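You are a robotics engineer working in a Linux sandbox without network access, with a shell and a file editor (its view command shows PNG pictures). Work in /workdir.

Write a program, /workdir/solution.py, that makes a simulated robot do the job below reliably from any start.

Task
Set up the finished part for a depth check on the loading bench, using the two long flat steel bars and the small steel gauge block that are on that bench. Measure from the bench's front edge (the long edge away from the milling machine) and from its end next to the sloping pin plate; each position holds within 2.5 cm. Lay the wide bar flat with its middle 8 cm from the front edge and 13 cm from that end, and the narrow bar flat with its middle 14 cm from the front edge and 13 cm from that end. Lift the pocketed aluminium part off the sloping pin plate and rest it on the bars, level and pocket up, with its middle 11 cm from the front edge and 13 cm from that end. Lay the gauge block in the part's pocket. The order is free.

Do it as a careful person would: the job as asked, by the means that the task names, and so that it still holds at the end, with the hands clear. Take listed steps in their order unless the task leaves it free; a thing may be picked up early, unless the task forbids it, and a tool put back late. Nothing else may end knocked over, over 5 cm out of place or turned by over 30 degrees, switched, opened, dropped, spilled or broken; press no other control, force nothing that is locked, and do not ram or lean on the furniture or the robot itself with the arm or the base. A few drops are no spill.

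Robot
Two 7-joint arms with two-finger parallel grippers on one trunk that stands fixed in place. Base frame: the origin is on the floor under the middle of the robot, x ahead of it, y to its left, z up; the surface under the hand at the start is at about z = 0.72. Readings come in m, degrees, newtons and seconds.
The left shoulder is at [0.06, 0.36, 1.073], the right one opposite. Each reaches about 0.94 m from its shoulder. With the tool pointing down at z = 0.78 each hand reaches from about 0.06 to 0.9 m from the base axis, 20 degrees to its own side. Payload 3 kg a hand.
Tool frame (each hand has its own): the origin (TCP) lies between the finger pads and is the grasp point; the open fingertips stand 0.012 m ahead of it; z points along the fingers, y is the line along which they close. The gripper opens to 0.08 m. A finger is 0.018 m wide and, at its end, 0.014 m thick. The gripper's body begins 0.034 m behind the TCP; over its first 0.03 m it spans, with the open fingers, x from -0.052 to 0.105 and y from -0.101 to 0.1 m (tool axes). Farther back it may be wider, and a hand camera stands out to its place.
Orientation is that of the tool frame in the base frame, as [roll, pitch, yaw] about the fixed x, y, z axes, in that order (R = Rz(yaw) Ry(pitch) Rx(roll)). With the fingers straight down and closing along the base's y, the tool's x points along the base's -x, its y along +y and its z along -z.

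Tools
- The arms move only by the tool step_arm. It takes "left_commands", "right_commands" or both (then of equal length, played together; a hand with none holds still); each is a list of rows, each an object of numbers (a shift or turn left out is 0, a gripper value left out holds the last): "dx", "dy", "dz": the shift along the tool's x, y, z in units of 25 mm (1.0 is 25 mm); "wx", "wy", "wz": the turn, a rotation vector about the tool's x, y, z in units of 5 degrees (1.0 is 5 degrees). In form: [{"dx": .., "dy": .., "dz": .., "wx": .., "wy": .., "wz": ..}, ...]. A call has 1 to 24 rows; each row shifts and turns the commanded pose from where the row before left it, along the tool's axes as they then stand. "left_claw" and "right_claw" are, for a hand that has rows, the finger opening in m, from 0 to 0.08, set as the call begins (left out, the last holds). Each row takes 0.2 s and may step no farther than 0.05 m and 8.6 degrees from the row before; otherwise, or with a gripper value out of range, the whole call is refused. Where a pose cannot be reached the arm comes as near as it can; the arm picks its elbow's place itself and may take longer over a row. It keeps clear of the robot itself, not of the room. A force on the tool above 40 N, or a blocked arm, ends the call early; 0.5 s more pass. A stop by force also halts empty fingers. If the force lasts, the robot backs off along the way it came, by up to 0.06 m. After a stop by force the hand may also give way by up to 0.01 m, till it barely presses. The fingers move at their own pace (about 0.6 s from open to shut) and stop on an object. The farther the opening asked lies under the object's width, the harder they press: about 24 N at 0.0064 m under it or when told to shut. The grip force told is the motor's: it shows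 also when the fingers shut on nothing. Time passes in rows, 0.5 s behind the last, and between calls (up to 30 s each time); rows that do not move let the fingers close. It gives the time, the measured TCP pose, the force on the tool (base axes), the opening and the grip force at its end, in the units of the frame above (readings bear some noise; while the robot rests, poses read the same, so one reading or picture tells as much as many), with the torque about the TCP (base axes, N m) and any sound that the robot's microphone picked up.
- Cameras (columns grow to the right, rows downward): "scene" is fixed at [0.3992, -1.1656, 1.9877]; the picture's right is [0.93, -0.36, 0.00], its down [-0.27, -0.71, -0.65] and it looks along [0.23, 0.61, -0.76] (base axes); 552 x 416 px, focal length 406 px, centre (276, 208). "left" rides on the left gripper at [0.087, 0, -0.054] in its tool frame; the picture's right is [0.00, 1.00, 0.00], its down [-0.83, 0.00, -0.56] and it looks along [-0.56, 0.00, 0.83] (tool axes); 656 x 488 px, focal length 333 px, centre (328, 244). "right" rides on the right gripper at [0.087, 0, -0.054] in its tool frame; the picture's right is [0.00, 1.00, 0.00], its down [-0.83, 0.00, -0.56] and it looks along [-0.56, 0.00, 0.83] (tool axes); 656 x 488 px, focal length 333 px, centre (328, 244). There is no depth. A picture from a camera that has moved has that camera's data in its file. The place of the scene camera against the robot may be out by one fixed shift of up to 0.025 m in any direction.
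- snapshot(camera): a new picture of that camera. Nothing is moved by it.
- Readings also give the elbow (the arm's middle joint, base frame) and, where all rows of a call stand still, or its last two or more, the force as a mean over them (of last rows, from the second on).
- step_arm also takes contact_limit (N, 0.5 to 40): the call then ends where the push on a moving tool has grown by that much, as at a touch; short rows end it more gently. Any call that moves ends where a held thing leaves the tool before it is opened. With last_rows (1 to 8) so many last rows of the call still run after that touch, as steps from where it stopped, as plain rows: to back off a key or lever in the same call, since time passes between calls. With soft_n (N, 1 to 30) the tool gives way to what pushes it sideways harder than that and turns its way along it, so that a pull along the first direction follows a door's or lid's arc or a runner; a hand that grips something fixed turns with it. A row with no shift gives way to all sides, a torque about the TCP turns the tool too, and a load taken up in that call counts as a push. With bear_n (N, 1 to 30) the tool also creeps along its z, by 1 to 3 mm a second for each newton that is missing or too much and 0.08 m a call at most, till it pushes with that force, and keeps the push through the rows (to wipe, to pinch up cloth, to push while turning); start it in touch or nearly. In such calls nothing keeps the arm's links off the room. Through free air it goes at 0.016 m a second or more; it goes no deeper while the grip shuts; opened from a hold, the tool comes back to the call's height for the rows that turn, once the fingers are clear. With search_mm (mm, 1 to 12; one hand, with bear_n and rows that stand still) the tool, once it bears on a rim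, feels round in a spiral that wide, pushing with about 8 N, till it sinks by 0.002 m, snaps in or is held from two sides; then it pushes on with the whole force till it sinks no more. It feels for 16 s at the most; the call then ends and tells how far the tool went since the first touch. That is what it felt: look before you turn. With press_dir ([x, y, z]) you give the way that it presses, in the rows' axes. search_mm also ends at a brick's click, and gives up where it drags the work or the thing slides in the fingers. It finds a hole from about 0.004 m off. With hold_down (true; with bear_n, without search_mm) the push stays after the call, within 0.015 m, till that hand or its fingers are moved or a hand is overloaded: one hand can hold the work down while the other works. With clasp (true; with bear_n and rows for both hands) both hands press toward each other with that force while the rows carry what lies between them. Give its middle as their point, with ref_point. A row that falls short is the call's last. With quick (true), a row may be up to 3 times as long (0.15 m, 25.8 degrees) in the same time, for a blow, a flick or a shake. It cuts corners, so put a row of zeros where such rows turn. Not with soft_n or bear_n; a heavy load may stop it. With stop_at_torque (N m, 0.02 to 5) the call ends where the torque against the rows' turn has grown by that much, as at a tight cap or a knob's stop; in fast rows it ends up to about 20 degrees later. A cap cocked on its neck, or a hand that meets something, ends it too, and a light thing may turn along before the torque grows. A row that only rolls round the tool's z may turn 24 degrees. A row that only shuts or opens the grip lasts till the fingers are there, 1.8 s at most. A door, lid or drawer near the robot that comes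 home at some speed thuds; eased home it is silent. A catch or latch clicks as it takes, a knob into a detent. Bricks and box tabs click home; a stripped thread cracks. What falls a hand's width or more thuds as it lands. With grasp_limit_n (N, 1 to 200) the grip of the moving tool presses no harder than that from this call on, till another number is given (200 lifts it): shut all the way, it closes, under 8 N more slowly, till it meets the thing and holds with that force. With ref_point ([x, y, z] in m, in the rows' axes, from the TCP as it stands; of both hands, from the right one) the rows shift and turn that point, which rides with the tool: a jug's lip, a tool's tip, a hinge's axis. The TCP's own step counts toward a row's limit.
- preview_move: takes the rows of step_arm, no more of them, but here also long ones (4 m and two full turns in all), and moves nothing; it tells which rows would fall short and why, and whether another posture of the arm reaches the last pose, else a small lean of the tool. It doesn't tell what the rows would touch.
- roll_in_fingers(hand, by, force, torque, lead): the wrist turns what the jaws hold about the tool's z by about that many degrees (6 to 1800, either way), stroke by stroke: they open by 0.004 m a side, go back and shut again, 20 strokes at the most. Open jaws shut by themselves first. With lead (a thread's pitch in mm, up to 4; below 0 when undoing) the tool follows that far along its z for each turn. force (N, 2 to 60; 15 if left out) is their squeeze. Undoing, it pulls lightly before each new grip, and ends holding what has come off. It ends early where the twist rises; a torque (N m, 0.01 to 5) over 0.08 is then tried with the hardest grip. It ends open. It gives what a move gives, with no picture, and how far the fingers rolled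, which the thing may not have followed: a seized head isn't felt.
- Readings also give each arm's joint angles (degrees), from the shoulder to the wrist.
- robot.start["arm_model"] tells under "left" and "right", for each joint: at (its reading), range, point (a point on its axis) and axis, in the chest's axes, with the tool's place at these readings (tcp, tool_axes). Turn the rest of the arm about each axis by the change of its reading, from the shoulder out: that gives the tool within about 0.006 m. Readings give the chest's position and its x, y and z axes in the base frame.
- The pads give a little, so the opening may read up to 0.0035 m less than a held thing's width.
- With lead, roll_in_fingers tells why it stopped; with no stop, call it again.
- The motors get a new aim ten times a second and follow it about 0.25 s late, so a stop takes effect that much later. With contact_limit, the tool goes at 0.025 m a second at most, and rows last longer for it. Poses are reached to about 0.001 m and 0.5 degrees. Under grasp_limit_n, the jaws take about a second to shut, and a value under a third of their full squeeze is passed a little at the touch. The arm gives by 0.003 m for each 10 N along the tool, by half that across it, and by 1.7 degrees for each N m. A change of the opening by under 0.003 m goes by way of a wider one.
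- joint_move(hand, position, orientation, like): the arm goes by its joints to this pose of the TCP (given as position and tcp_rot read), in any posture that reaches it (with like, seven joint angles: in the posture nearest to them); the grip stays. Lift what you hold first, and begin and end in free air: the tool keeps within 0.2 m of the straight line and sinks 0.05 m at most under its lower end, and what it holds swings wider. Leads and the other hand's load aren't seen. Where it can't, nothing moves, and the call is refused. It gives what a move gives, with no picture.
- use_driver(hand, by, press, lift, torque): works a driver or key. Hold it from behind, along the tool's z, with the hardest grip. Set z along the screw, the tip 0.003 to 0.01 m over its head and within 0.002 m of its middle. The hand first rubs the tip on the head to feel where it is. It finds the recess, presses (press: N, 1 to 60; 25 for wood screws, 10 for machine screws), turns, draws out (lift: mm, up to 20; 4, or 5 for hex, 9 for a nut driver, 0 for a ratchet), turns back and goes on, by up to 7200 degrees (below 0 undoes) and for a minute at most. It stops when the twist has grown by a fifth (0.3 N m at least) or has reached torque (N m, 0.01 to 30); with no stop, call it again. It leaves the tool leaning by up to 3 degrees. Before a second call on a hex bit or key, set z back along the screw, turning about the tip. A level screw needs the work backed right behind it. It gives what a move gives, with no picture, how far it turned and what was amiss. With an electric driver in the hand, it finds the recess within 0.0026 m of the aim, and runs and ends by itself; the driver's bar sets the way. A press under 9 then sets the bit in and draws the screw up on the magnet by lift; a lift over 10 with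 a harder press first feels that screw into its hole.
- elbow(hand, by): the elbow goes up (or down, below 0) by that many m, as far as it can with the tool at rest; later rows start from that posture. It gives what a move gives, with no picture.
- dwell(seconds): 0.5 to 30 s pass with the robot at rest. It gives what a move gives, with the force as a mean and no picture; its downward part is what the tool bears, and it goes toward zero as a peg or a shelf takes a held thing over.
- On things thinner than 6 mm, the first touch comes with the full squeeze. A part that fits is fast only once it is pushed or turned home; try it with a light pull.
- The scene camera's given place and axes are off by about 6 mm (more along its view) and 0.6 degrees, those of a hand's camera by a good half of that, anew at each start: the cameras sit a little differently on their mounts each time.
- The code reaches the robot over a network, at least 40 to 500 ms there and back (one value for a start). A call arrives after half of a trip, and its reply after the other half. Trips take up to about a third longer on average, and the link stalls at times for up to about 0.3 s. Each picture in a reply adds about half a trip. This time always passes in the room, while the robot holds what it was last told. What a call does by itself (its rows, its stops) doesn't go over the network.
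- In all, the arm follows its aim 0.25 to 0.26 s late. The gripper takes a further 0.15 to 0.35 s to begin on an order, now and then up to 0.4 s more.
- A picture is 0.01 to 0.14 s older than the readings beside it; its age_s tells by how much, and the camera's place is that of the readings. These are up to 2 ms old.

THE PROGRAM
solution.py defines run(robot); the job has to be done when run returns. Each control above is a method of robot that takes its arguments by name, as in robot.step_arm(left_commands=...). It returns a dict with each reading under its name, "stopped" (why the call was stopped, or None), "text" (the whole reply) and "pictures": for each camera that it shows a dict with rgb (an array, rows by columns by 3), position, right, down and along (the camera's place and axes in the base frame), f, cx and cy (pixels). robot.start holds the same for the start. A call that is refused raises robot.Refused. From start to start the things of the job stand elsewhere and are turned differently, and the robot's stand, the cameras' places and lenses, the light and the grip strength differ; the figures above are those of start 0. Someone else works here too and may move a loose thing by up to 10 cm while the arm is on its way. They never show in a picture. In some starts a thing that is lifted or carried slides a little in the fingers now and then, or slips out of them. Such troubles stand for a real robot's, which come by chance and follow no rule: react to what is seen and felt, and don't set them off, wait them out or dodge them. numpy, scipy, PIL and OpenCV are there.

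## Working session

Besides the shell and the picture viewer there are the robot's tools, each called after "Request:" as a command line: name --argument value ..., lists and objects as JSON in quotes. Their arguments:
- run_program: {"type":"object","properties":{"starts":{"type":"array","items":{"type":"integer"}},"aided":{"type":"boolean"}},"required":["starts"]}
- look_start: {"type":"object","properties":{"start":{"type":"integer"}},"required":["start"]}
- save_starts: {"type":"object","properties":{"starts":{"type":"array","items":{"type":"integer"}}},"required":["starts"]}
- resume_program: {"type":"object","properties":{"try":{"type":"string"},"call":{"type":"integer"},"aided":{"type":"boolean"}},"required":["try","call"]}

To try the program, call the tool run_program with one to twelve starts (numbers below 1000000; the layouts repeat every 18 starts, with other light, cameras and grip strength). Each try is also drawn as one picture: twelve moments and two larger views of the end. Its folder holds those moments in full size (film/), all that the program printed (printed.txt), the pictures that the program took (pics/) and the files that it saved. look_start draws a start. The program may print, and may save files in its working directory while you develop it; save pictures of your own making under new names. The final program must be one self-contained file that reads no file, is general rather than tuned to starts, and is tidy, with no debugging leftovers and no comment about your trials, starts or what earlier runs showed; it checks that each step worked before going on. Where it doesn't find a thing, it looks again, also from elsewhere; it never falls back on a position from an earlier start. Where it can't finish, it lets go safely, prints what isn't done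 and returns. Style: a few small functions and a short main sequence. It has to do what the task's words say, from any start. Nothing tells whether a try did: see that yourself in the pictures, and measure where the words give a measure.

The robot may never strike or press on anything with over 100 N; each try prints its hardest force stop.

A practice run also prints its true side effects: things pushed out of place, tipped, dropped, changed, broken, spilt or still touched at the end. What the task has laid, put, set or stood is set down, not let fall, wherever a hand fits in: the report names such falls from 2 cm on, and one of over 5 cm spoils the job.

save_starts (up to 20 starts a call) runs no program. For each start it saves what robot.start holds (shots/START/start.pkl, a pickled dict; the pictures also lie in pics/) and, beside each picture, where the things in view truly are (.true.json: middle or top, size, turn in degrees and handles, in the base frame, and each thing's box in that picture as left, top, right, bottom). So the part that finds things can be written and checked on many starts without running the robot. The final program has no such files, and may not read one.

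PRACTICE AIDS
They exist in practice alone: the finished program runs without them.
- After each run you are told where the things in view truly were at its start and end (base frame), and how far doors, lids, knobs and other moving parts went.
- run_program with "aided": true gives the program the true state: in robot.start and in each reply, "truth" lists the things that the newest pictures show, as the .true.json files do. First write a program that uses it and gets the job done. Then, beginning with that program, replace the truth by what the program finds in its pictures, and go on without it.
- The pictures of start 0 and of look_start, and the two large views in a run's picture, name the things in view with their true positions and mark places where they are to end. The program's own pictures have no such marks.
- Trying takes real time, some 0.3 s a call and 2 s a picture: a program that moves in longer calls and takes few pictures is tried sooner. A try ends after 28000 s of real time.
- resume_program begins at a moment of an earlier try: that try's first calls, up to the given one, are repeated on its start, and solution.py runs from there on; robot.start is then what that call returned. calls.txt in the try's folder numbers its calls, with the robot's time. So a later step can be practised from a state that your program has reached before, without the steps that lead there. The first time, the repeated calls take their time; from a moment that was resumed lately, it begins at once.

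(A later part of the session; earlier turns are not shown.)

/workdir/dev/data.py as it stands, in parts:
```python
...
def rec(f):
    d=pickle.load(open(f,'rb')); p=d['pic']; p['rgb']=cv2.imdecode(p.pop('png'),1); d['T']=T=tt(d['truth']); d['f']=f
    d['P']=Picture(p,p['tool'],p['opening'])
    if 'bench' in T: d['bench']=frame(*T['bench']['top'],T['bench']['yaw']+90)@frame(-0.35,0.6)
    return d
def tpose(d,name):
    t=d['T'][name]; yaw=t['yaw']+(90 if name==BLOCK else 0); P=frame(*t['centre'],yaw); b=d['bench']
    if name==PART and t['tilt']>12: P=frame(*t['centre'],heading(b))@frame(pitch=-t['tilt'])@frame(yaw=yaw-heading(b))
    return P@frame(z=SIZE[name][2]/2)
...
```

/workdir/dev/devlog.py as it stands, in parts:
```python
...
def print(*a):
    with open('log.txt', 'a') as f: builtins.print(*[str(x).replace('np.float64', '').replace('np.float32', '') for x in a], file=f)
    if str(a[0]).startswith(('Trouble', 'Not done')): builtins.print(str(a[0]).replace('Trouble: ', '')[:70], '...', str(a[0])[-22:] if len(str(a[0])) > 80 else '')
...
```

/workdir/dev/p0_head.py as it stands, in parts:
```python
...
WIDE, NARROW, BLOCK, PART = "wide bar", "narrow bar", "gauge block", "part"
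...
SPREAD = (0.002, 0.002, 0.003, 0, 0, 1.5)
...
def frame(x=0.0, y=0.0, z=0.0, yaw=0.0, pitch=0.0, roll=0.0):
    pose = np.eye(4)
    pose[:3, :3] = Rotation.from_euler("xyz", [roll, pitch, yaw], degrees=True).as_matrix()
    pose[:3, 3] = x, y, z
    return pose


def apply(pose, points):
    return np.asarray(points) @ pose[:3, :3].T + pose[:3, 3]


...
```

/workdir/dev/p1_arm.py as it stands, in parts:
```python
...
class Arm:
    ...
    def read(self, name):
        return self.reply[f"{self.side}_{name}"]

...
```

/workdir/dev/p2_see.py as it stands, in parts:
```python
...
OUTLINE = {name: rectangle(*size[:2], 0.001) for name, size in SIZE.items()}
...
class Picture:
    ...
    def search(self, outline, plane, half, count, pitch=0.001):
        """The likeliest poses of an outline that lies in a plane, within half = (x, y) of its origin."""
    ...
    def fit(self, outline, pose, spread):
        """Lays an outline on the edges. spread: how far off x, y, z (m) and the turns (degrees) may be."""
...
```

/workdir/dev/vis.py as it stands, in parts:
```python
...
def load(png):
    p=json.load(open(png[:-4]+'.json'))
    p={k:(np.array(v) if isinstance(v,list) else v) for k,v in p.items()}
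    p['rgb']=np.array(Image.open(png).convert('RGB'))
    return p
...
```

```bash
cd /workdir/dev && cat p1_arm.py
```

```text
# ---------------------------------------------------------------- arms

class Arm:
    """One arm: its reach, its straight moves, its gripper and its camera."""

    def __init__(self, robot, side):
        self.robot, self.side, self.reply, self.holding = robot, side, robot.start, False
        outward = 1 if side == "left" else -1
        self.rest, self.mid_twist = frame(0.34, 0.66 * outward, 1.28, 30 * outward) @ DOWN, -45 * outward
        self.shoulder = np.add(robot.start["chest position"], robot.start["arm_model"][side]["point"][0])
        camera = np.eye(4)
        camera[:3] = np.transpose([robot.start["pictures"][side][k] for k in ("right", "down", "along", "position")])
        self.mount = inv(self.pose) @ camera

    def read(self, name):
        return self.reply[f"{self.side}_{name}"]

    @property
    def pose(self):
        return frame(*self.read("position"), *self.read("tcp_rot")[::-1])

    def posture(self, pose):
        """The stretch from shoulder to wrist, the arm's bearing, and the hand's twist and lean."""
        axis = pose[:3, 2]
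        span = pose[:3, 3] - 0.207 * axis - self.shoulder
        stretch = np.hypot(span @ axis, norm(span - (span @ axis) * axis) - 0.088)
        bearing = np.degrees(np.arctan2(span[1], span[0]))
        lean = np.array([axis[1], -axis[0], 0]) / np.sinc(np.arccos(min(1, -axis[2])) / np.pi)
        twist = wrap(heading(turned(pose, -lean) @ DOWN) - bearing - self.mid_twist)
        return stretch, bearing, twist, lean

    def reaches(self, pose):
        stretch, _, twist, _ = self.posture(pose)
        return 0.222 < stretch < 0.712 and abs(twist) < 165

    def leaned_into_reach(self, pose):
        bearing = np.radians(self.posture(pose)[1])
        outward = np.array([np.sin(bearing), -np.cos(bearing), 0])
        poses = (turned(pose, np.radians(angle) * outward) for angle in range(0, 24, 2))
        return next(filter(self.reaches, poses), pose)

    def rows(self, start, goal, step, turn):
        """Rows along the straight line, eased at both ends, turning the way that the wrist allows."""
        (_, bearing0, twist0, lean0), (_, bearing1, twist1, lean1) = self.posture(start), self.posture(goal)
        yaw = bearing1 + twist1 - bearing0 - twist0
        angle = abs(yaw) + np.degrees(norm(lean1 - lean0))
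        count = int(1.5 * max(apart(start, goal) / step, angle / turn)) + 1
        rows, last = [], start
        for t in np.linspace(0, 1, count + 1)[1:]:
            t = t * t * (3 - 2 * t)
            place = start[:3, 3] + t * (goal - start)[:3, 3]
            pose = frame(*place, self.mid_twist + bearing0 + twist0 + t * yaw) @ DOWN
            pose = turned(pose, lean0 + t * (lean1 - lean0))
            change, last = inv(last) @ pose, pose
            rows.append(row(change[:3, 3], Rotation.from_matrix(change[:3, :3]).as_rotvec(degrees=True)))
        return rows

    def can_follow(self, poses):
        rows = [r for a, b in zip([self.pose] + poses, poses) for r in self.rows(a, b, 0.4, 70)]
        reply = self.robot.preview_move(**{f"{self.side}_commands": rows[:24]})
        if "fall short" in reply["text"]: print('   preview', self.side, len(rows), reply['text'][:170])  #DEV
        return "fall short" not in reply["text"]

    def play(self, rows, opening=None, **limits):
        """Runs the rows, and tells what stopped them, if anything."""
        if opening is not None:
            limits[f"{self.side}_claw"] = float(opening)
        for first in range(0, len(rows), 24):
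            self.reply = self.robot.step_arm(**{f"{self.side}_commands": rows[first:first + 24]}, **limits)
            log(self)  #DEV
            if self.reply["stopped"]:
                return self.reply["stopped"]
        return None

    def move(self, goal, opening=None, step=0.045):
        """Goes through free air, and makes sure that it has arrived, with its load if it has one."""
        for _ in range(3):
            stop = self.play(self.rows(self.pose, goal, step, 8), opening)
            if stop:
                raise Trouble(f"the {self.side} arm stopped: {stop}")
            if self.holding and self.read("opening") < 0.006:
                raise Trouble(f"the {self.side} hand lost its load")
            if apart(self.pose, goal) < 0.004:
                return
        raise Trouble(f"the {self.side} arm fell short")

    def feel(self, goal, beyond):
        """Goes straight toward the goal, and slowly a little past it, till it touches; tells how far it stayed short."""
        distance, way = apart(self.pose, goal), (inv(self.pose) @ goal)[:3, 3]
        marks = [*np.arange(0, distance - 0.006, 0.004), *np.arange(distance - 0.006, distance + beyond, 0.0012)]
        self.play([row(way / distance * step) for step in np.diff(marks)], contact_limit=3)
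        return (inv(self.pose) @ goal)[:3, 3] @ way / distance

    def grip(self, opening):
        self.play([{}] * 6, opening)
        return self.read("opening")

    def look(self):
        shot = self.robot.snapshot(camera=self.side)
        keep(self, shot)  #DEV
        return Picture(shot["pictures"][self.side], self.pose, self.read("opening"))


def row(shift, turn=(0, 0, 0)):
    return dict(zip(("dx", "dy", "dz", "wx", "wy", "wz"), map(float, [*np.divide(shift, 0.025), *np.divide(turn, 5)])))


class Cell:
    """The two arms, the room that they move in, and what is known of the things."""

    def __init__(self, robot):
        self.arms, self.bench = [Arm(robot, "right"), Arm(robot, "left")], None
        self.last = {}            # where each thing was last seen or let go
        self.sure = set()         # things that nothing has disturbed since they were seen
        self.unsettled = set()    # things that fell, or were not felt to rest, and must be set down anew
        self.failures = []        # grasps that failed

    @property
    def plate(self):
        return self.bench @ frame(z=PLATE_Z, pitch=-PLATE_SLOPE)

    def over_plate(self, pose):
        return self.bench is None or (inv(self.bench) @ pose)[1, 3] > 0.02

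    def ground(self, pose):
        return self.plate if self.over_plate(pose) else self.bench

    def admits(self, pose):
        """Whether the hand stays off the bench, the pin table, and the tall things at the back of each."""
        x, y, z = apply(inv(self.bench) @ pose, HAND).T
        over_pins = (z > PLATE_Z + 0.03 + x * np.tan(np.radians(PLATE_SLOPE))) & (x < 0.24)
        return np.where(y < 0.012, (z > 0.008) & (x < 0.59), over_pins).all()

    def route(self, arm, goal):
        """Waypoints to the goal, high enough for what lies between."""
        height = BENCH_Z + (0.41 if self.over_plate(arm.pose) or self.over_plate(goal) else 0.13)
        low_ends = (pose for pose in (arm.pose, goal) if pose[2, 3] < height)
        return [arm.leaned_into_reach(raised(pose, height - pose[2, 3])) for pose in low_ends] + [goal]

    def travel(self, arm, goal, opening=0.08):
        for pose in self.route(arm, goal):
            arm.move(pose, opening)

    def make_room(self, arm=None):
        for other in self.arms:
            if other is not arm and apart(other.pose, other.rest) > 0.01:
                self.travel(other, other.rest)

    def view(self, target, distance, turn=0):
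        """A picture of the target frame's origin, from as nearly above it as a hand can get."""
        options = product(self.arms, range(15, 60, 8), (0, -30, 30, -60, 60))
        for arm, slant, facing in sorted(options, key=lambda o: 30 * (o[0].side == "left") + o[1] + abs(o[2]) / 3):
            sight = frame(*target[:3, 3], heading(self.bench) + turn + facing, -slant)
            pose = sight @ frame(z=distance, pitch=-8) @ frame(yaw=90, roll=180) @ inv(arm.mount)
            if arm.reaches(pose) and self.admits(pose):
                self.make_room(arm)
                if arm.can_follow(self.route(arm, pose)):
                    print('  view', arm.side, slant, facing, np.round((inv(self.bench) @ target)[:3, 3], 3))  #DEV
                    self.travel(arm, pose)
                    return arm.look()
        return None
```

```bash
cd /workdir/dev && cat p3_job.py; cat devlog.py build.sh lg.sh data.py
```

```text
# ---------------------------------------------------------------- finding

def find_bench(cell):
    """Finds the bench from afar, then measures its front edge and its end from close by."""
    arm = cell.arms[0]
    cell.make_room(arm)
    for pose in [arm.pose] + [frame(0.5, y, 1.25, yaw) @ DOWN for y, yaw in ((-0.1, 0), (-0.3, -30), (0.05, 30))]:
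        arm.move(pose)
        cell.bench = bench_in(arm.look())
        if cell.bench is not None:
            picture = cell.view(cell.bench @ frame(0.18, -0.2), 0.42)
            score, bench = picture.fit(BENCH_OUTLINE, cell.bench, (0.006, 0.006, 0, 0, 0, 0.7)) if picture else (0, None)
            print('  bench', round(score, 2), miss('bench', bench))  #DEV
            if score > 0.25:
                cell.bench = bench
                return
    cell.bench = None
    raise Trouble("the bench was not found")


def gap(name, pose, other, other_pose):
    """The distance, seen from above, from one thing to the outline of another."""
    points = apply(inv(pose) @ other_pose, dotted(OUTLINE[other], 12))
    return (abs(points[..., :2]) - np.divide(SIZE[name][:2], 2)).max(2).min()


def failures_near(cell, pose, radius):
    return [failure for failure in cell.failures if apart(failure, pose) < radius]


def sightings(cell, picture, name, plane, half, count):
    """Rating, outline score and pose of what looks like the thing, near a plane in the picture."""
    for guess in picture.search(OUTLINE[name], plane, half, count):
        score, pose = picture.fit(OUTLINE[name], guess, SPREAD)
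        if name == PART:
            tilted_score, tilted = picture.fit(OUTLINE[name], guess, (0.003, 0.003, 0.004, 5, 5, 2))
            score, pose = (tilted_score, tilted) if tilted_score > score + 0.04 else (score, pose)
        on_a_bar = any((abs((inv(cell.last[bar]) @ pose)[:2, 3]) < np.divide(SIZE[bar][:2], 2)).all()
                       for bar in cell.sure & {WIDE, NARROW} - {name})
        if (score > 0.46 or not on_a_bar) and len(failures_near(cell, pose, 0.05)) < 6:
            yield score * (1 if name == PART else 0.2 + picture.stands_out(SIZE[name], pose, cell.bench)), score, pose


def guesses(cell, name):
    """Where to look closely: where the thing was last, then wherever wider views show its like."""
    if name in cell.last:
        yield cell.last[name], 0
    lookouts = [(cell.bench @ frame(x, y), distance) for x, y, distance in
                ((0.22, -0.38, 0.55), (0.35, -0.3, 0.4), (0.3, -0.65, 0.42), (0.1, -0.25, 0.42))]
    if name == PART:
        lookouts = [(cell.plate @ frame(-0.1, 0.2), 0.4), lookouts[0], (cell.plate @ frame(0.05, 0.2), 0.35), lookouts[3]]
    for (target, distance), turn in zip(lookouts, (0, 0, -30, 30)):
        TAG[0] = 'survey ' + name  #DEV
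        picture = cell.view(target, distance)
        if picture:
            plane = target @ frame(z=SIZE[name][2])
            found = sorted(sightings(cell, picture, name, plane, (0.55 * distance, 0.75 * distance), 20), key=lambda s: -s[0])
            print('  survey', name, [(round(r, 2), round(s, 2), miss(name, p)) for r, s, p in found[:3]])  #DEV
            yield from ((pose, turn) for rating, _, pose in found[:2] if rating > 0.6 * found[0][0])
    if name in cell.last:
        yield from ((cell.last[name], turn) for turn in (-50, 50))


def find(cell, name):
    """Fixes a thing's pose from close by, on the ground or on something else; gives that picture, or None."""
    for guess, turn in guesses(cell, name):
        ground, expected = cell.ground(guess), guess is cell.last.get(name)
        x, y, _ = (inv(ground) @ guess)[:3, 3]
        TAG[0] = 'inspect ' + name  #DEV
        picture = cell.view(ground @ frame(x, y if cell.over_plate(guess) else min(y, -0.13), 0.01), 0.25, turn)
        found = [(rating * (1 - 3 * level), score, pose) for level in (0, 0.011, 0.024, 0.035) if picture
                 for rating, score, pose in
                 sightings(cell, picture, name, ground @ frame(x, y, level + SIZE[name][2]), (0.12, 0.12), 3)
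                 if score > (0.28 if expected and apart(pose, guess) < 0.015 else 0.36)]
        print('  inspect', name, [(round(r, 2), round(s, 2), miss(name, p)) for r, s, p in sorted(found, key=lambda s: -s[0])[:3]])  #DEV
        if found:
            pose = max(found, key=lambda s: s[0])[2]
            cell.last[name] = raised(pose, max(0, SIZE[name][2] - (inv(ground) @ pose)[2, 3]))
            cell.sure.add(name)
            return picture
    return None


def where(cell, name):
    return cell.last[name] if name in cell.sure or find(cell, name) else None


# ---------------------------------------------------------------- grasping

def footings(name):
    """Cost, place of the fingertips in the thing's frame, and width, for each way to hold it."""
    length, width, height = SIZE[name]
    if name == BLOCK:
        return [(0, frame(z=-height, yaw=yaw), length) for yaw in (90, 270)] + [
            (3, frame(z=-height, yaw=yaw), width) for yaw in (0, 180)]
    if name == PART:
        return [(600 * abs(x), frame(x, side * (width - WALL) / 2, -POCKET[2], yaw), WALL)
                for x, side, yaw in product((0, -0.015, 0.015), (-1, 1), (0, 180))]
    return [(300 * abs(x), frame(x, 0, -height, yaw), width) for x, yaw in product((0, -0.02, 0.02, -0.04, 0.04), (0, 180))]


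def tool_at(foot, lean, roll, opening):
    """The tool's pose with its lowest fingertip corner on the foot's level."""
    lean_rad, roll_rad = np.radians([lean, roll])
    rise = 0.012 * np.cos(lean_rad) + 0.009 * abs(np.sin(lean_rad)) + (opening / 2 + 0.014) * abs(np.sin(roll_rad))
    return foot @ frame(z=rise) @ DOWN @ frame(pitch=lean, roll=roll)


def crowding(cell, picture, foot, width):
    """How much edge the picture shows under the more crowded of the two fingers."""
    offsets = np.arange(0.006, PLAY / 2 + 0.017, 0.002) + width / 2
    points = apply(foot, [list(product(np.linspace(-0.012, 0.012, 7), side * offsets, [0.004])) for side in (-1, 1)])
    off_mat_edge = abs(apply(inv(cell.bench), points)[..., 0] - MAT_CORNER[0]) > 0.005
    return (norm(picture.sample(picture.edges[1.5], points), axis=2) * off_mat_edge).mean(1).max()


def best_tool(cell, arm, feet, lean, opening):
    """Cost and pose of the best hand position that the arm reaches over any of the (cost, foot) pairs."""
    options = [(cost + 2.5 * abs(roll), tool_at(foot, lean, roll, opening))
               for cost, foot in feet for roll in (0, -4, 4, -7, 7)]
    options = [(cost + abs(arm.posture(pose)[2]) / 40 + sum(8 + 8 * (failure[:3, 0] @ pose[:3, 0] > 0.9)
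                                                            for failure in failures_near(cell, pose, 0.012)), pose)
               for cost, pose in options if arm.reaches(pose) and cell.admits(pose)]
    return min(options, key=lambda option: option[0], default=(np.inf, None))


def grasps(cell, picture, name, goal):
    """The ways to take the thing and to put it at the goal, the most upright and least crowded first."""
    found = []
    for cost, foot, width in footings(name):
        nudges = [(0, 0)] + {PART: [], BLOCK: [(0, -15), (0, 15)]}.get(name, [(-0.004, 0), (0.004, 0)])
        picks = [(1000 * abs(y) + abs(yaw), cell.last[name] @ foot @ frame(y=y, yaw=yaw)) for y, yaw in nudges]
        picks = [(extra + 300 * crowding(cell, picture, place, width), place) for extra, place in picks]
        along_pocket = 90 - heading(foot) if name == BLOCK else 0
        puts = [(0, goal @ frame(yaw=along_pocket + yaw) @ foot) for yaw in (0, 180)]
        for arm, lean in product(cell.arms, (0, -8, 8) if name == PART else (0, -8, 8, 16, 24, 30, 36)):
            pick_cost, pick = best_tool(cell, arm, picks, lean, width + PLAY)
            for put_cost, put in (best_tool(cell, arm, [place], lean, width) for place in puts if pick is not None):
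                if put is not None:
                    turn = abs(arm.posture(pick)[2] - arm.posture(put)[2])
                    total = cost + pick_cost + put_cost + abs(lean) + turn / 20 + 8 * (arm.side == "left")
                    found.append(Grasp(total, arm, pick, put, width))
    return sorted(found, key=lambda grasp: grasp.cost)


def carrying_way(cell, name, grasp, goal):
    """Waypoints from just over the thing to just over its goal, low, and over the bench's free front strip."""
    start, arm = cell.last[name], grasp.arm
    lifted = frame(*CARRY * cell.ground(start)[:3, 2]) @ grasp.pick
    arrival = raised(grasp.put, BENCH_Z + CARRY + SIZE[name][2] - goal[2, 3])
    if cell.over_plate(start):
        hold = inv(start) @ grasp.pick
        yaws = heading(inv(cell.plate) @ start), heading(inv(cell.bench) @ grasp.put @ inv(hold))
        between = [cell.plate @ frame(x, y, CARRY + SIZE[name][2], yaw) @ hold
                   for (x, y), yaw in zip(((0.07, 0.12), (0.11, -0.13)), yaws)]
    else:
        x, y, z = (inv(cell.bench) @ lifted)[:3, 3]
        between = [arrival.copy()]
        between[0][:3, 3] = apply(cell.bench, (np.clip(x, 0.12, 0.19), min(y, -0.13), z))
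    return [lifted, *map(arm.leaned_into_reach, between), arrival]


def choose_grasp(cell, picture, name, goal):
    for grasp in grasps(cell, picture, name, goal)[:30]:
        cell.make_room(grasp.arm)
        way = carrying_way(cell, name, grasp, goal)
        print('  grasp', round(grasp.cost, 1), grasp.arm.side, grasp.width, np.round((inv(cell.last[name]) @ grasp.pick)[:3, 3], 3), np.round(np.degrees(grasp.arm.posture(grasp.pick)[3])), [round(float(grasp.arm.posture(p)[k]), 3) for p in (grasp.pick, grasp.put) for k in (0, 2)])  #DEV
        if grasp.arm.can_follow(cell.route(grasp.arm, way[0]) + [grasp.pick] + way + [grasp.put]):
            return grasp, way
    raise Trouble(f"no hand reaches the {name} and its goal")


def topple(arm, height):
    """Tips over, with one finger, what stands on its edge between the fingers."""
    start = arm.pose
    arm.grip(arm.read("opening") + PLAY)
    for ahead, up in ((-0.006, -0.004), (0, -0.004), (0.005, -0.0005), (height, 0.0005)):
        arm.move(raised(start, height + up) @ frame(y=PLAY / 2 + ahead), step=0.002)


def take(cell, name, grasp, above):
    """Looks once more, feels its way down beside the thing, and makes sure of the width that it holds."""
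    arm, pose = grasp.arm, cell.last[name]
    allowance = 0.004 + 0.002 * len(failures_near(cell, pose, 0.06))
    cell.failures.append(grasp.pick)
    cell.travel(arm, above, grasp.width + PLAY)
    TAG[0] = 'near ' + name  #DEV
    score = arm.look().fit(OUTLINE[name], pose, SPREAD)[0]
    print('  near', round(score, 2), miss(name, pose))  #DEV
    if score < 0.27:
        raise Trouble(f"the {name} has moved")
    underside = (inv(cell.ground(pose)) @ pose)[2, 3] - SIZE[name][2]
    short = arm.feel(grasp.pick, min(0.004 + underside, 0.012))
    print('  short', round(short, 4))  #DEV
    if short > allowance:
        raise Trouble(f"something is in the fingers' way at the {name}")
    arm.move(raised(arm.pose, 0.001))
    opening = arm.grip(0)
    if name != PART and abs(opening - SIZE[name][2]) < 0.002:
        topple(arm, SIZE[name][1])
        raise Trouble(f"the {name} stood on its edge")
    if abs(opening - grasp.width) > 0.0025:
        raise Trouble(f"the fingers missed the {name}")
    arm.holding = True


def lay(cell, name, grasp, above):
    """Sets the load down by touch; the block is tried a little aside if it meets the pocket's rim."""
    arm = grasp.arm
    for aside in (0, 0.006, -0.006, 0) if name == BLOCK else (0,):
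        shift = frame(*aside * cell.bench[:3, 0])
        arm.move(shift @ above)
        short = arm.feel(shift @ grasp.put, 0.012)
        print('  short', round(short, 4))  #DEV
        if arm.grip(0) < 0.006:
            raise Trouble(f"the {name} slipped out")
        if short < 0.007:
            break
    arm.holding = False
    arm.grip(grasp.width + 0.008)
    arm.move(raised(arm.pose, CARRY))
    if short < -0.007:
        raise Trouble(f"the {name} found no support")


def transfer(cell, name, goal):
    print('TRANSFER', name, np.round((inv(cell.bench) @ goal)[:3, 3], 3))  #DEV
    picture = find(cell, name)
    if not picture:
        raise Trouble(f"the {name} was not found")
    grasp, way = choose_grasp(cell, picture, name, goal)
    cell.sure.discard(name)
    take(cell, name, grasp, way[0])
    cell.unsettled.add(name)
    try:
        for pose in way:
            grasp.arm.move(pose, step=0.025)
        lay(cell, name, grasp, way[-1])
    except Trouble:
        cell.last[name] = grasp.arm.pose @ inv(grasp.pick) @ cell.last[name]
        cell.sure.clear()
        raise
    cell.last[name] = goal
    cell.sure.discard(PART if name == BLOCK else name)
    cell.unsettled.discard(name)
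    cell.failures.clear()


def let_go(cell):
    """Sets down whatever a hand still holds, and lifts the hand clear."""
    for arm in cell.arms:
        if arm.holding and arm.grip(0) > 0.006:
            arm.feel(raised(arm.pose, 0.012 - (inv(cell.ground(arm.pose)) @ arm.pose)[2, 3]), 0)
        arm.holding = False
        if cell.bench is not None and (inv(cell.ground(arm.pose)) @ arm.pose)[2, 3] < 0.1:
            arm.grip(min(arm.read("opening") + 0.008, 0.08))
            arm.play(arm.rows(arm.pose, raised(arm.pose, 0.06), 0.02, 8))


# ---------------------------------------------------------------- the job

def goal_of(cell, name):
    height = SIZE[WIDE][2] + (SIZE[PART][2] if name in (PART, BLOCK) else 0)
    if name == BLOCK:
        x, y, _ = cell.last[PART][:3, 3]
        return frame(x, y, BENCH_Z + height - POCKET[2] + SIZE[BLOCK][2], heading(cell.last[PART]))
    return cell.bench @ frame(FROM_FRONT[name], -FROM_END, height, 90)


def in_place(cell, name):
    if where(cell, name) is None:
        return False
    error = inv(goal_of(cell, name)) @ cell.last[name]
    if name == BLOCK:
        return (abs(apply(error, OUTLINE[BLOCK])[..., :2]) < np.divide(POCKET[:2], 2) + 0.004).all()
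    return (name not in cell.unsettled and abs(error[:3, 3]).max() < 0.011
            and abs(wrap(heading(error), 180)) < 8 and error[2, 2] > np.cos(np.radians(4)))


def in_the_way(cell, other, name):
    """Whether another thing lies where this one, or the fingers beside it, have to go."""
    return (where(cell, other) is not None and not in_place(cell, other)
            and gap(name, goal_of(cell, name), other, cell.last[other]) < 0.028)


def free_spot(cell, name):
    """The nearest roomy place on the front strip, off the set-up's place."""
    spots = [cell.bench @ frame(x, -y, SIZE[name][2], 90) for y in np.arange(0.36, 0.75, 0.04) for x in (0.125, 0.08, 0.17)]
    others = [(other, pose) for other, pose in cell.last.items() if other != name]
    return max(spots, key=lambda spot: min([0.05] + [gap(name, spot, *other) for other in others]))


def next_move(cell):
    """The thing to move next and its goal, or None when all is in place."""
    if in_place(cell, PART):
        return None if in_place(cell, BLOCK) else (BLOCK, goal_of(cell, BLOCK))
    if in_the_way(cell, PART, WIDE) or in_the_way(cell, PART, NARROW):
        return PART, free_spot(cell, PART)
    name = next(name for name in (WIDE, NARROW, PART) if name == PART or not in_place(cell, name))
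    for other in (NARROW, BLOCK):
        if other != name and in_the_way(cell, other, name):
            return other, free_spot(cell, other)
    return name, goal_of(cell, name)


def run(robot):
    cell, left_undone = Cell(robot), "the bench was not found"
    for _ in range(24):
        try:
            if cell.bench is None:
                find_bench(cell)
            move = next_move(cell)
            if move is None:
                left_undone = None
                break
            left_undone = f"the {move[0]} is not in its place"
            transfer(cell, *move)
        except (Trouble, robot.Refused) as trouble:
            print(f"Trouble: {trouble}")
            let_go(cell)
    try:
        cell.make_room()
    except (Trouble, robot.Refused) as trouble:
        print(f"Trouble: {trouble}")
    print(f"Not done: {left_undone}." if left_undone else "Done: the part rests on both bars, with the block in its pocket.")
import pickle
import builtins
import time
def print(*a):
    with open('log.txt', 'a') as f: builtins.print(*[str(x).replace('np.float64', '').replace('np.float32', '') for x in a], file=f)
    if str(a[0]).startswith(('Trouble', 'Not done')): builtins.print(str(a[0]).replace('Trouble: ', '')[:70], '...', str(a[0])[-22:] if len(str(a[0])) > 80 else '')
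TAG = ['']
COUNT = [0]
TRUTH = {}
def tt(things):
    T = {}
    for t in things or []:
        n = t['name']
        if n == 'steel parallel': n = 'wide bar' if t['size'][1] > 0.02 else 'narrow bar'
        T[{'loading bench top': 'bench', 'milled part': 'part'}.get(n, n)] = t
    return T
def miss(name, pose):
    if pose is None: return None
    if name not in TRUTH: return '@%.3f %.3f %.3f y%.0f t%.0f' % (*pose[:3, 3], heading(pose), np.degrees(np.arccos(min(1, pose[2, 2]))))
    t = TRUTH[name]
    if name == 'bench':
        b = frame(*t['top'], t['yaw'] + 90) @ frame(-0.35, 0.6); e = inv(b @ frame(0.11, -0.13)) @ pose @ frame(0.11, -0.13)
        return 'e%.0f %.0f y%.1f' % (*e[:2, 3] * 1000, heading(e))
    e = (pose @ frame(z=-SIZE[name][2] / 2))[:3, 3] - t['centre']
    return 'e%.0f %.0f %.0f y%.0f t%.0f/%.0f' % (*e * 1000, wrap(heading(pose) - t['yaw'] - (90 if name == BLOCK else 0), 180), np.degrees(np.arccos(min(1, pose[2, 2]))), t['tilt'])
def log(arm):
    r = arm.reply
    extra = [l for l in r['text'].split('\n') if not l.startswith(('left', 'right', 'chest', 'time_s', 'stopped'))]
    print('     ', r['time_s'], arm.side[0], arm.read('position'), 'F', arm.read('contact_force'), 'o', arm.read('opening'), arm.read('grasp_force'),
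          [round(j) for j in arm.read('joint angles')], (r['stopped'] or '')[-60:], extra or '')
def keep(arm, shot):
    COUNT[0] += 1
    picture = dict(shot['pictures'][arm.side], tool=arm.pose, opening=arm.read('opening'))
    TRUTH.update(tt(shot.get('truth')))
    d = {k: v for k, v in picture.items() if k != 'rgb'}
    d['png'] = cv2.imencode('.png', picture['rgb'])[1]
    pickle.dump({'pic': d, 'truth': shot.get('truth'), 'tag': TAG[0], 'side': arm.side}, open('k%03d.pkl' % COUNT[0], 'wb'))
    print('    picture', COUNT[0], TAG[0], 'cpu', round(time.process_time()))


#!/bin/bash
cd /workdir/dev
if [ "$1" = final ]; then cat p0_head.py p2_see.py p1_arm.py p3_job.py | grep -v '#DEV' > ../solution.py
else cat p0_head.py devlog.py p2_see.py p1_arm.py p3_job.py > ../solution.py; fi
python3 -c "import ast;ast.parse(open('../solution.py').read())" && wc -l ../solution.py
#!/bin/bash
# lg.sh run : summary log ; A=1 all lines
if [ -n "$A" ]; then grep -v picture runs/$1/log.txt; else grep -v '^     \|picture\|  view' runs/$1/log.txt; fi | sed "s/[']//g" | cut -c1-${W:-150}
import sys,glob,pickle,time; sys.path.insert(0,'/workdir/dev')
from vis import mosaic
for f in ('p0_head','p1_arm','p2_see'): exec(open(f'/workdir/dev/{f}.py').read())
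def tt(things):
    T = {}
    for t in things or []:
        n = t['name']
        if n == 'steel parallel': n = 'wide bar' if t['size'][1] > 0.02 else 'narrow bar'
        T[{'loading bench top': 'bench', 'milled part': 'part'}.get(n, n)] = t
    return T
def rec(f):
    d=pickle.load(open(f,'rb')); p=d['pic']; p['rgb']=cv2.imdecode(p.pop('png'),1); d['T']=T=tt(d['truth']); d['f']=f
    d['P']=Picture(p,p['tool'],p['opening'])
    if 'bench' in T: d['bench']=frame(*T['bench']['top'],T['bench']['yaw']+90)@frame(-0.35,0.6)
    return d
def tpose(d,name):
    t=d['T'][name]; yaw=t['yaw']+(90 if name==BLOCK else 0); P=frame(*t['centre'],yaw); b=d['bench']
    if name==PART and t['tilt']>12: P=frame(*t['centre'],heading(b))@frame(pitch=-t['tilt'])@frame(yaw=yaw-heading(b))
    return P@frame(z=SIZE[name][2]/2)
def recs(tags,pat='00[5-7]*'):
    for f in sorted(glob.glob(f'/workdir/runs/{pat}/k*.pkl')):
        if pickle.load(open(f,'rb'))['tag'].startswith(tags): yield rec(f)
def draw(P,pose,outline,img=None,col=(255,0,0)):
    img=P.shot['rgb'].copy() if img is None else img
    for u in P.pixels(apply(pose,dotted(outline,12).reshape(-1,3))):
        if abs(u).max()<5000: cv2.circle(img,(int(round(u[0])),int(round(u[1]))),1,col,-1)
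    return img
def err(tp,x):
    e=inv(tp)@x
    return np.array([*e[:3,3]*1000,wrap(heading(e),180),np.degrees(np.arccos(min(1,e[2,2])))])
```

```bash
cd /workdir && ls runs; W=170 dev/lg.sh 009_start38 | head -90
```

```text
002_start0
003_start0
004_start0
004_start1
004_start14
004_start17
004_start3
004_start5
005_start17
006_start1
006_start11
006_start14
006_start17
006_start3
006_start5
007_start20
007_start21
007_start22
007_start24
007_start25
007_start26
007_start27
007_start28
007_start30
007_start31
007_start33
007_start34
008_start0
008_start3
009_start37
009_start38
009_start40
009_start41
009_start42
009_start43
009_start44
009_start45
009_start46
009_start47
009_start48
009_start49
   bench 0.77
  bench 0.35 e0 4 y0.2
  survey part [((0.44), (0.44), e-3 -5 -0 y0 t14/14), ((0.44), (0.44), e-3 -5 -0 y0 t14/14), ((0.28), (0.28), e-26 -4 -5 y-1 t14/14)]
  inspect part [((0.52), (0.52), e-3 -4 0 y-0 t14/14), ((0.5), (0.52), e-3 -4 0 y-0 t14/14)]
  survey wide bar [((0.47), (0.56), e-3 4 2 y0 t0/0), ((0.47), (0.55), e-3 4 1 y0 t0/0), ((0.47), (0.55), e-3 4 2 y0 t0/0)]
  inspect wide bar [((0.4), (0.5), e-3 3 6 y1 t0/0), ((0.4), (0.5), e-3 3 6 y1 t0/0), ((0.38), (0.5), e-3 3 6 y1 t0/0)]
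  survey narrow bar [((0.4), (0.54), e-0 1 5 y1 t0/0), ((0.4), (0.54), e-1 1 6 y1 t0/0), ((0.38), (0.52), e-1 1 6 y1 t0/0)]
  inspect narrow bar [((0.38), (0.48), e-2 3 5 y1 t0/0), ((0.37), (0.47), e-2 3 5 y1 t0/0), ((0.36), (0.48), e-2 3 5 y1 t0/0)]
  survey gauge block [((0.3), (0.37), e0 -1 1 y3 t0/0), ((0.18), (0.25), e333 -30 11 y-83 t0/0), ((0.17), (0.33), e360 116 17 y-86 t0/0)]
  inspect gauge block []
  survey gauge block [((0.17), (0.29), e181 368 19 y6 t0/0), ((0.16), (0.34), e76 44 -28 y-84 t0/0), ((0.15), (0.22), e270 372 15 y6 t0/0)]
  inspect gauge block [((0.23), (0.4), e166 350 1 y-78 t0/0), ((0.13), (0.4), e148 350 20 y-79 t0/0), ((0.13), (0.39), e158 350 10 y-78 t0/0)]
TRANSFER wide bar [ 0.08 -0.13  0.01]
  inspect wide bar [((0.4), (0.5), e-3 3 6 y0 t0/0), ((0.4), (0.49), e-3 3 6 y1 t0/0), ((0.39), (0.5), e-3 3 6 y0 t0/0)]
  grasp 28.8 right 0.028 [0.    0.    0.005] [ 0. -4.  0.] [0.71, 23.466, 0.679, 11.945]
  near 0.47 e-3 3 6 y0 t0/0
  short -0.0059
  short 0.005
  inspect wide bar [((0.39), (0.46), e-2 3 5 y1 t0/0), ((0.39), (0.46), e-2 3 5 y1 t0/0), ((0.38), (0.46), e-2 3 5 y1 t0/0)]
TRANSFER narrow bar [ 0.14 -0.13  0.01]
  inspect narrow bar [((0.4), (0.51), e-2 3 6 y1 t0/0), ((0.4), (0.51), e-2 3 6 y1 t0/0), ((0.4), (0.5), e-2 3 6 y1 t0/0)]
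  grasp 36.2 right 0.014 [0.04  0.    0.002] [0. 0. 0.] [0.657, 49.819, 0.71, 16.787]
  near 0.47 e-2 3 6 y1 t0/0
  short -0.0054
  short 0.0014
  inspect narrow bar [((0.21), (0.42), e0 0 -1 y1 t0/0), ((0.21), (0.45), e-7 4 10 y1 t0/0), ((0.21), (0.39), e-4 21 4 y1 t0/0)]
TRANSFER part [ 0.11  -0.13   0.035]
  inspect part [((0.51), (0.51), e-3 -5 1 y-0 t14/14), ((0.5), (0.52), e-3 -4 1 y-0 t14/14)]
  grasp 51.3 left 0.0235 [0.    0.036 0.002] [  0. -14.   0.] [0.309, -46.275, 0.681, -21.036]
  near 0.43 e-3 -5 1 y-0 t14/14
  short -0.0009
  short 0.0123
  inspect part [((0.51), (0.51), e-3 3 6 y1 t0/0), ((0.51), (0.51), e-3 3 6 y1 t0/0), ((0.49), (0.51), e-3 3 6 y1 t0/0)]
TRANSFER gauge block [ 0.109 -0.123  0.034]
  inspect gauge block [((0.13), (0.39), e158 350 12 y-77 t0/0), ((0.12), (0.39), e158 350 12 y-77 t0/0), ((0.12), (0.39), e156 349 14 y-78 t0/0)]
Trouble: no hand reaches the gauge block and its goal
TRANSFER gauge block [ 0.109 -0.123  0.034]
  inspect gauge block [((0.22), (0.38), e170 351 -3 y-78 t0/0), ((0.12), (0.38), e153 349 17 y-77 t0/0), ((0.12), (0.38), e154 349 16 y-77 t0/0)]
Trouble: no hand reaches the gauge block and its goal
TRANSFER gauge block [ 0.109 -0.123  0.034]
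  inspect gauge block [((0.14), (0.4), e159 350 12 y-77 t0/0), ((0.13), (0.4), e158 349 13 y-77 t0/0), ((0.13), (0.4), e158 350 12 y-77 t0/0)]
Trouble: no hand reaches the gauge block and its goal
TRANSFER gauge block [ 0.109 -0.123  0.034]
  inspect gauge block [((0.14), (0.4), e160 350 9 y-78 t0/0), ((0.14), (0.4), e161 350 9 y-77 t0/0), ((0.13), (0.4), e157 350 13 y-78 t0/0)]
Trouble: no hand reaches the gauge block and its goal
TRANSFER gauge block [ 0.109 -0.123  0.034]
  inspect gauge block [((0.13), (0.38), e157 349 13 y-77 t0/0), ((0.13), (0.38), e155 349 16 y-77 t0/0), ((0.12), (0.38), e155 349 15 y-77 t0/0)]
Trouble: no hand reaches the gauge block and its goal
TRANSFER gauge block [ 0.109 -0.123  0.034]
  inspect gauge block [((0.14), (0.4), e155 349 15 y-77 t0/0), ((0.13), (0.4), e156 349 14 y-77 t0/0), ((0.13), (0.4), e156 349 15 y-77 t0/0)]
Trouble: no hand reaches the gauge block and its goal
TRANSFER gauge block [ 0.109 -0.123  0.034]
  inspect gauge block [((0.14), (0.39), e155 349 15 y-77 t0/0), ((0.14), (0.39), e156 349 14 y-77 t0/0), ((0.13), (0.39), e155 349 15 y-77 t0/0)]
Trouble: no hand reaches the gauge block and its goal
TRANSFER gauge block [ 0.109 -0.123  0.034]
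  inspect gauge block [((0.14), (0.41), e158 349 12 y-77 t0/0), ((0.14), (0.41), e160 350 9 y-77 t0/0), ((0.13), (0.41), e159 349 11 y-77 t0/0)]
Trouble: no hand reaches the gauge block and its goal
TRANSFER gauge block [ 0.109 -0.123  0.034]
  inspect gauge block [((0.13), (0.4), e156 349 15 y-77 t0/0), ((0.13), (0.4), e158 350 12 y-77 t0/0), ((0.12), (0.4), e156 349 15 y-77 t0/0)]
Trouble: no hand reaches the gauge block and its goal
TRANSFER gauge block [ 0.109 -0.123  0.034]
  inspect gauge block [((0.13), (0.39), e153 349 17 y-77 t0/0), ((0.13), (0.39), e157 349 13 y-77 t0/0), ((0.12), (0.39), e154 349 17 y-77 t0/0)]
Trouble: no hand reaches the gauge block and its goal
TRANSFER gauge block [ 0.109 -0.123  0.034]
  inspect gauge block [((0.15), (0.4), e157 350 13 y-77 t0/0), ((0.14), (0.4), e157 350 13 y-77 t0/0), ((0.13), (0.4), e157 349 13 y-77 t0/0)]
Trouble: no hand reaches the gauge block and its goal
TRANSFER gauge block [ 0.109 -0.123  0.034]
  inspect gauge block [((0.13), (0.4), e157 349 13 y-77 t0/0), ((0.13), (0.4), e157 349 13 y-77 t0/0), ((0.12), (0.4), e157 349 13 y-77 t0/0)]
Trouble: no hand reaches the gauge block and its goal
TRANSFER gauge block [ 0.109 -0.123  0.034]
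  inspect gauge block [((0.14), (0.39), e155 349 16 y-77 t0/0), ((0.13), (0.39), e157 349 13 y-77 t0/0), ((0.12), (0.39), e155 349 16 y-77 t0/0)]
Trouble: no hand reaches the gauge block and its goal
TRANSFER gauge block [ 0.109 -0.123  0.034]
  inspect gauge block [((0.14), (0.41), e156 349 15 y-77 t0/0), ((0.13), (0.41), e156 349 14 y-77 t0/0), ((0.13), (0.41), e156 349 14 y-77 t0/0)]
Trouble: no hand reaches the gauge block and its goal
TRANSFER gauge block [ 0.109 -0.123  0.034]
  inspect gauge block [((0.13), (0.4), e154 349 17 y-77 t0/0), ((0.13), (0.4), e155 350 15 y-77 t0/0), ((0.12), (0.4), e154 349 16 y-77 t0/0)]
Trouble: no hand reaches the gauge block and its goal
TRANSFER gauge block [ 0.109 -0.123  0.034]
  inspect gauge block [((0.14), (0.4), e160 350 10 y-77 t0/0), ((0.13), (0.4), e158 350 11 y-77 t0/0), ((0.13), (0.4), e159 350 10 y-77 t0/0)]
Trouble: no hand reaches the gauge block and its goal
TRANSFER gauge block [ 0.109 -0.123  0.034]
  inspect gauge block [((0.14), (0.39), e160 350 8 y-78 t0/0), ((0.13), (0.39), e160 350 9 y-78 t0/0), ((0.13), (0.39), e154 349 16 y-78 t0/0)]
Trouble: no hand reaches the gauge block and its goal
TRANSFER gauge block [ 0.109 -0.123  0.034]
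  inspect gauge block [((0.19), (0.28), e160 362 8 y-84 t0/0), ((0.13), (0.38), e158 350 12 y-77 t0/0), ((0.13), (0.38), e161 350 8 y-77 t0/0)]
Trouble: no hand reaches the gauge block and its goal
TRANSFER gauge block [ 0.109 -0.123  0.034]
  inspect gauge block [((0.15), (0.4), e161 350 8 y-77 t0/0), ((0.14), (0.4), e161 350 8 y-77 t0/0), ((0.12), (0.4), e158 350 11 y-77 t0/0)]
Trouble: no hand reaches the gauge block and its goal
```

```bash
cd /workdir && cat dev/vis.py; grep 'picture' runs/009_start38/log.txt | head -16; cat > dev/t1.py <<'E'
exec(open('/workdir/dev/data.py').read())
ims=[]
for k in (9,10,11,12):
    d=rec(f'/workdir/runs/009_start38/k{k:03d}.pkl'); print(k,d['tag'])
    img=d['P'].shot['rgb'].copy()
    ims.append(img)
from PIL import Image
Image.fromarray(np.vstack([np.hstack(ims[:2]),np.hstack(ims[2:])])).save('/workdir/v/a.png')
E
OMP_NUM_THREADS=1 python3 dev/t1.py
```

```text
import numpy as np, cv2, pickle, json, glob
from PIL import Image
def project(p, X):
    d=np.asarray(X)-p['position']
    z=d@p['along']
    return np.stack([p['cx']+p['f']*(d@p['right'])/z, p['cy']+p['f']*(d@p['down'])/z],-1)
def rectify(p, o, ex, ey, w, h, res):
    xs=(np.arange(int(w/res))+.5)*res-w/2; ys=(np.arange(int(h/res))+.5)*res-h/2
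    X=o+xs[None,:,None]*ex+ys[:,None,None]*ey
    uv=(project(p,X)-0.5).astype(np.float32)
    return cv2.remap(p['rgb'],uv[...,0],uv[...,1],cv2.INTER_CUBIC)
def load(png):
    p=json.load(open(png[:-4]+'.json'))
    p={k:(np.array(v) if isinstance(v,list) else v) for k,v in p.items()}
    p['rgb']=np.array(Image.open(png).convert('RGB'))
    return p
def mosaic(ims,cols,path,scale=1):
    w=max(i.shape[1] for i in ims);h=max(i.shape[0] for i in ims)
    M=np.zeros((h*((len(ims)+cols-1)//cols),w*cols,3),np.uint8)
    for k,i in enumerate(ims):
        if i.ndim==2: i=np.dstack([i]*3)
        M[(k//cols)*h:(k//cols)*h+i.shape[0],(k%cols)*w:(k%cols)*w+i.shape[1]]=i
    if scale!=1: M=cv2.resize(M,None,fx=scale,fy=scale,interpolation=cv2.INTER_AREA)
    Image.fromarray(M).save(path)
def truth_things(things):
    T={}
    for t in things:
        n=t['name']
        if n=='steel parallel': n='wide' if t['size'][1]>0.02 else 'narrow'
        n={'loading bench top':'bench','milled part':'part','gauge block':'block'}.get(n,n)
        T[n]=t
    return T
def bench_frame(T):
    y=np.radians(T['bench']['yaw']+90)
    ex=np.array([np.cos(y),np.sin(y),0]); ey=np.array([-np.sin(y),np.cos(y),0])
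    return np.array(T['bench']['top'])-0.35*ex+0.6*ey, ex, ey
def start_truth(i):
    return truth_things(json.load(open(f'/workdir/shots/{i}/pics/000_scene.true.json'))['things'])
    picture 1  cpu 0
    picture 2  cpu 1
    picture 3 survey part cpu 1
    picture 4 inspect part cpu 4
    picture 5 survey wide bar cpu 7
    picture 6 inspect wide bar cpu 8
    picture 7 survey narrow bar cpu 10
    picture 8 inspect narrow bar cpu 11
    picture 9 survey gauge block cpu 12
    picture 10 inspect gauge block cpu 13
    picture 11 survey gauge block cpu 13
    picture 12 inspect gauge block cpu 14
    picture 13 inspect wide bar cpu 15
    picture 14 near wide bar cpu 17
    picture 15 inspect wide bar cpu 17
    picture 16 inspect narrow bar cpu 18
9 survey gauge block
10 inspect gauge block
11 survey gauge block
12 inspect gauge block
```

View /workdir/v/a.png

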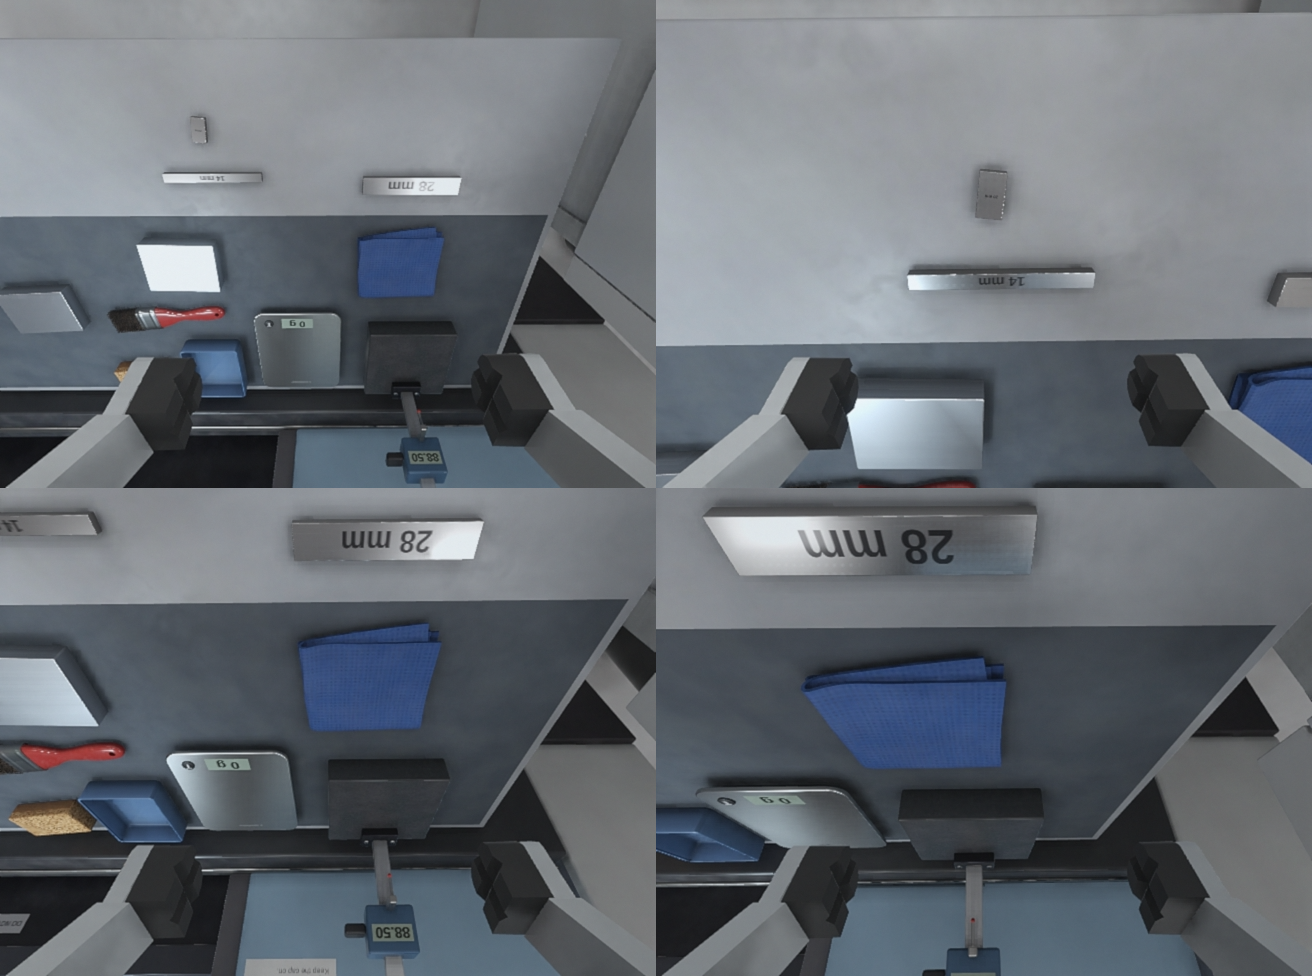

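```bash
cd /workdir && cat > dev/t2.py <<'E'
exec(open('/workdir/dev/data.py').read())
import sys
part=int(sys.argv[1]); out=[]
fs=[f for f in sorted(glob.glob('/workdir/runs/00[5-9]*/k*.pkl')) if 'block' in pickle.load(open(f,'rb'))['tag']]
print(len(fs))
seen=set()
for f in fs[part::2]:
    d=rec(f); P=d['P']
    if 'bench' not in d or d['tag'].startswith('near'): continue
    key=(f.split('/')[-2],tuple(np.round(P.shot['position'],2)))
    if key in seen: continue
    seen.add(key)
    B=d['bench']; c=P.shot['position']; a=P.shot['along']; t=(0.72-c[2])/a[2]
    x,y,_=apply(inv(B),c+t*a); dist=c[2]-0.72
    tp=tpose(d,BLOCK) if BLOCK in d['T'] else None
    close=not d['tag'].startswith('survey')
    cands=[]
    for level in ((0,0.011,0.024) if close else (0,)):
        for g in P.search(OUTLINE[BLOCK],B@frame(x,y,level+0.009),(0.16,0.16) if close else (0.3,0.4),6 if close else 20):
            s,p=P.fit(OUTLINE[BLOCK],g,SPREAD)
            cands.append((level,s,p))
    out.append((f,d['tag'],dist,tp,B,cands))
pickle.dump(out,open(f'/workdir/dev/cand{part}.pkl','wb'))
E
export OMP_NUM_THREADS=1; time (python3 dev/t2.py 0 & python3 dev/t2.py 1; wait)
```

```text
324
324
real	1m58.581s
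user	3m21.084s
sys	0m2.896s
```

```bash
cd /workdir && W=170 dev/lg.sh 009_start40 | tail -42
```

```text
  survey gauge block [((0.18), (0.23), e100 209 36 y-8 t0/90), ((0.17), (0.22), e100 213 39 y-6 t0/90), ((0.17), (0.24), e237 242 16 y85 t0/90)]
  inspect gauge block []
  inspect gauge block []
  survey gauge block [((0.16), (0.24), e256 -424 -0 y88 t0/90), ((0.15), (0.26), e345 -270 -21 y90 t0/90), ((0.15), (0.19), e317 -161 -13 y-10 t0/90)]
  inspect gauge block []
  inspect gauge block []
  survey gauge block [((0.2), (0.28), e-53 312 -49 y80 t0/90), ((0.2), (0.21), e10 -8 -24 y3 t0/90), ((0.19), (0.23), e4 -10 -6 y-11 t0/90)]
  inspect gauge block []
  inspect gauge block []
  inspect gauge block [((0.16), (0.31), e223 138 28 y87 t0/90)]
  grasp 92.8 right 0.02 [0.    0.    0.006] [  3. -36.   0.] [0.709, 131.319, 0.56, 99.518]
  near 0.12 e223 138 28 y87 t0/90
Trouble: the gauge block has moved
  inspect gauge block [((0.15), (0.31), e218 128 32 y87 t0/90), ((0.15), (0.3), e224 127 25 y83 t0/90)]
TRANSFER gauge block [ 0.11  -0.129  0.034]
  inspect gauge block [((0.12), (0.36), e289 25 35 y-7 t0/90)]
Trouble: no hand reaches the gauge block and its goal
TRANSFER gauge block [ 0.11  -0.129  0.034]
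  inspect gauge block [((0.15), (0.49), e282 9 40 y-8 t0/90), ((0.15), (0.44), e291 10 33 y-8 t0/90), ((0.14), (0.43), e294 9 32 y-8 t0/90)]
Trouble: no hand reaches the gauge block and its goal
TRANSFER gauge block [ 0.11  -0.129  0.034]
  inspect gauge block [((0.16), (0.49), e282 6 39 y-8 t0/90), ((0.16), (0.45), e292 7 31 y-8 t0/90), ((0.15), (0.44), e289 -8 33 y-8 t0/90)]
Trouble: no hand reaches the gauge block and its goal
TRANSFER gauge block [ 0.11  -0.129  0.034]
  inspect gauge block [((0.16), (0.5), e281 6 39 y-8 t0/90), ((0.16), (0.47), e279 6 40 y-9 t0/90), ((0.15), (0.44), e289 -9 33 y-8 t0/90)]
Trouble: no hand reaches the gauge block and its goal
TRANSFER gauge block [ 0.11  -0.129  0.034]
  inspect gauge block [((0.15), (0.46), e292 6 31 y-8 t0/90), ((0.14), (0.46), e292 6 31 y-8 t0/90), ((0.14), (0.41), e289 -9 34 y-8 t0/90)]
Trouble: no hand reaches the gauge block and its goal
TRANSFER gauge block [ 0.11  -0.129  0.034]
  inspect gauge block [((0.15), (0.47), e284 5 39 y-8 t0/90), ((0.15), (0.44), e294 7 32 y-8 t0/90), ((0.14), (0.44), e291 -9 33 y-8 t0/90)]
Trouble: no hand reaches the gauge block and its goal
TRANSFER gauge block [ 0.11  -0.129  0.034]
  inspect gauge block [((0.16), (0.47), e282 5 39 y-8 t0/90), ((0.15), (0.48), e283 5 38 y-8 t0/90), ((0.15), (0.44), e289 -9 34 y-8 t0/90)]
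Trouble: no hand reaches the gauge block and its goal
TRANSFER gauge block [ 0.11  -0.129  0.034]
  inspect gauge block [((0.16), (0.48), e282 5 39 y-9 t0/90), ((0.16), (0.49), e281 5 40 y-9 t0/90), ((0.14), (0.42), e287 -9 35 y-8 t0/90)]
Trouble: no hand reaches the gauge block and its goal
TRANSFER gauge block [ 0.11  -0.129  0.034]
  inspect gauge block [((0.16), (0.48), e281 5 39 y-8 t0/90), ((0.15), (0.43), e288 -9 34 y-8 t0/90), ((0.15), (0.43), e288 -9 34 y-8 t0/90)]
Trouble: no hand reaches the gauge block and its goal
Not done: the gauge block is not in its place.
```

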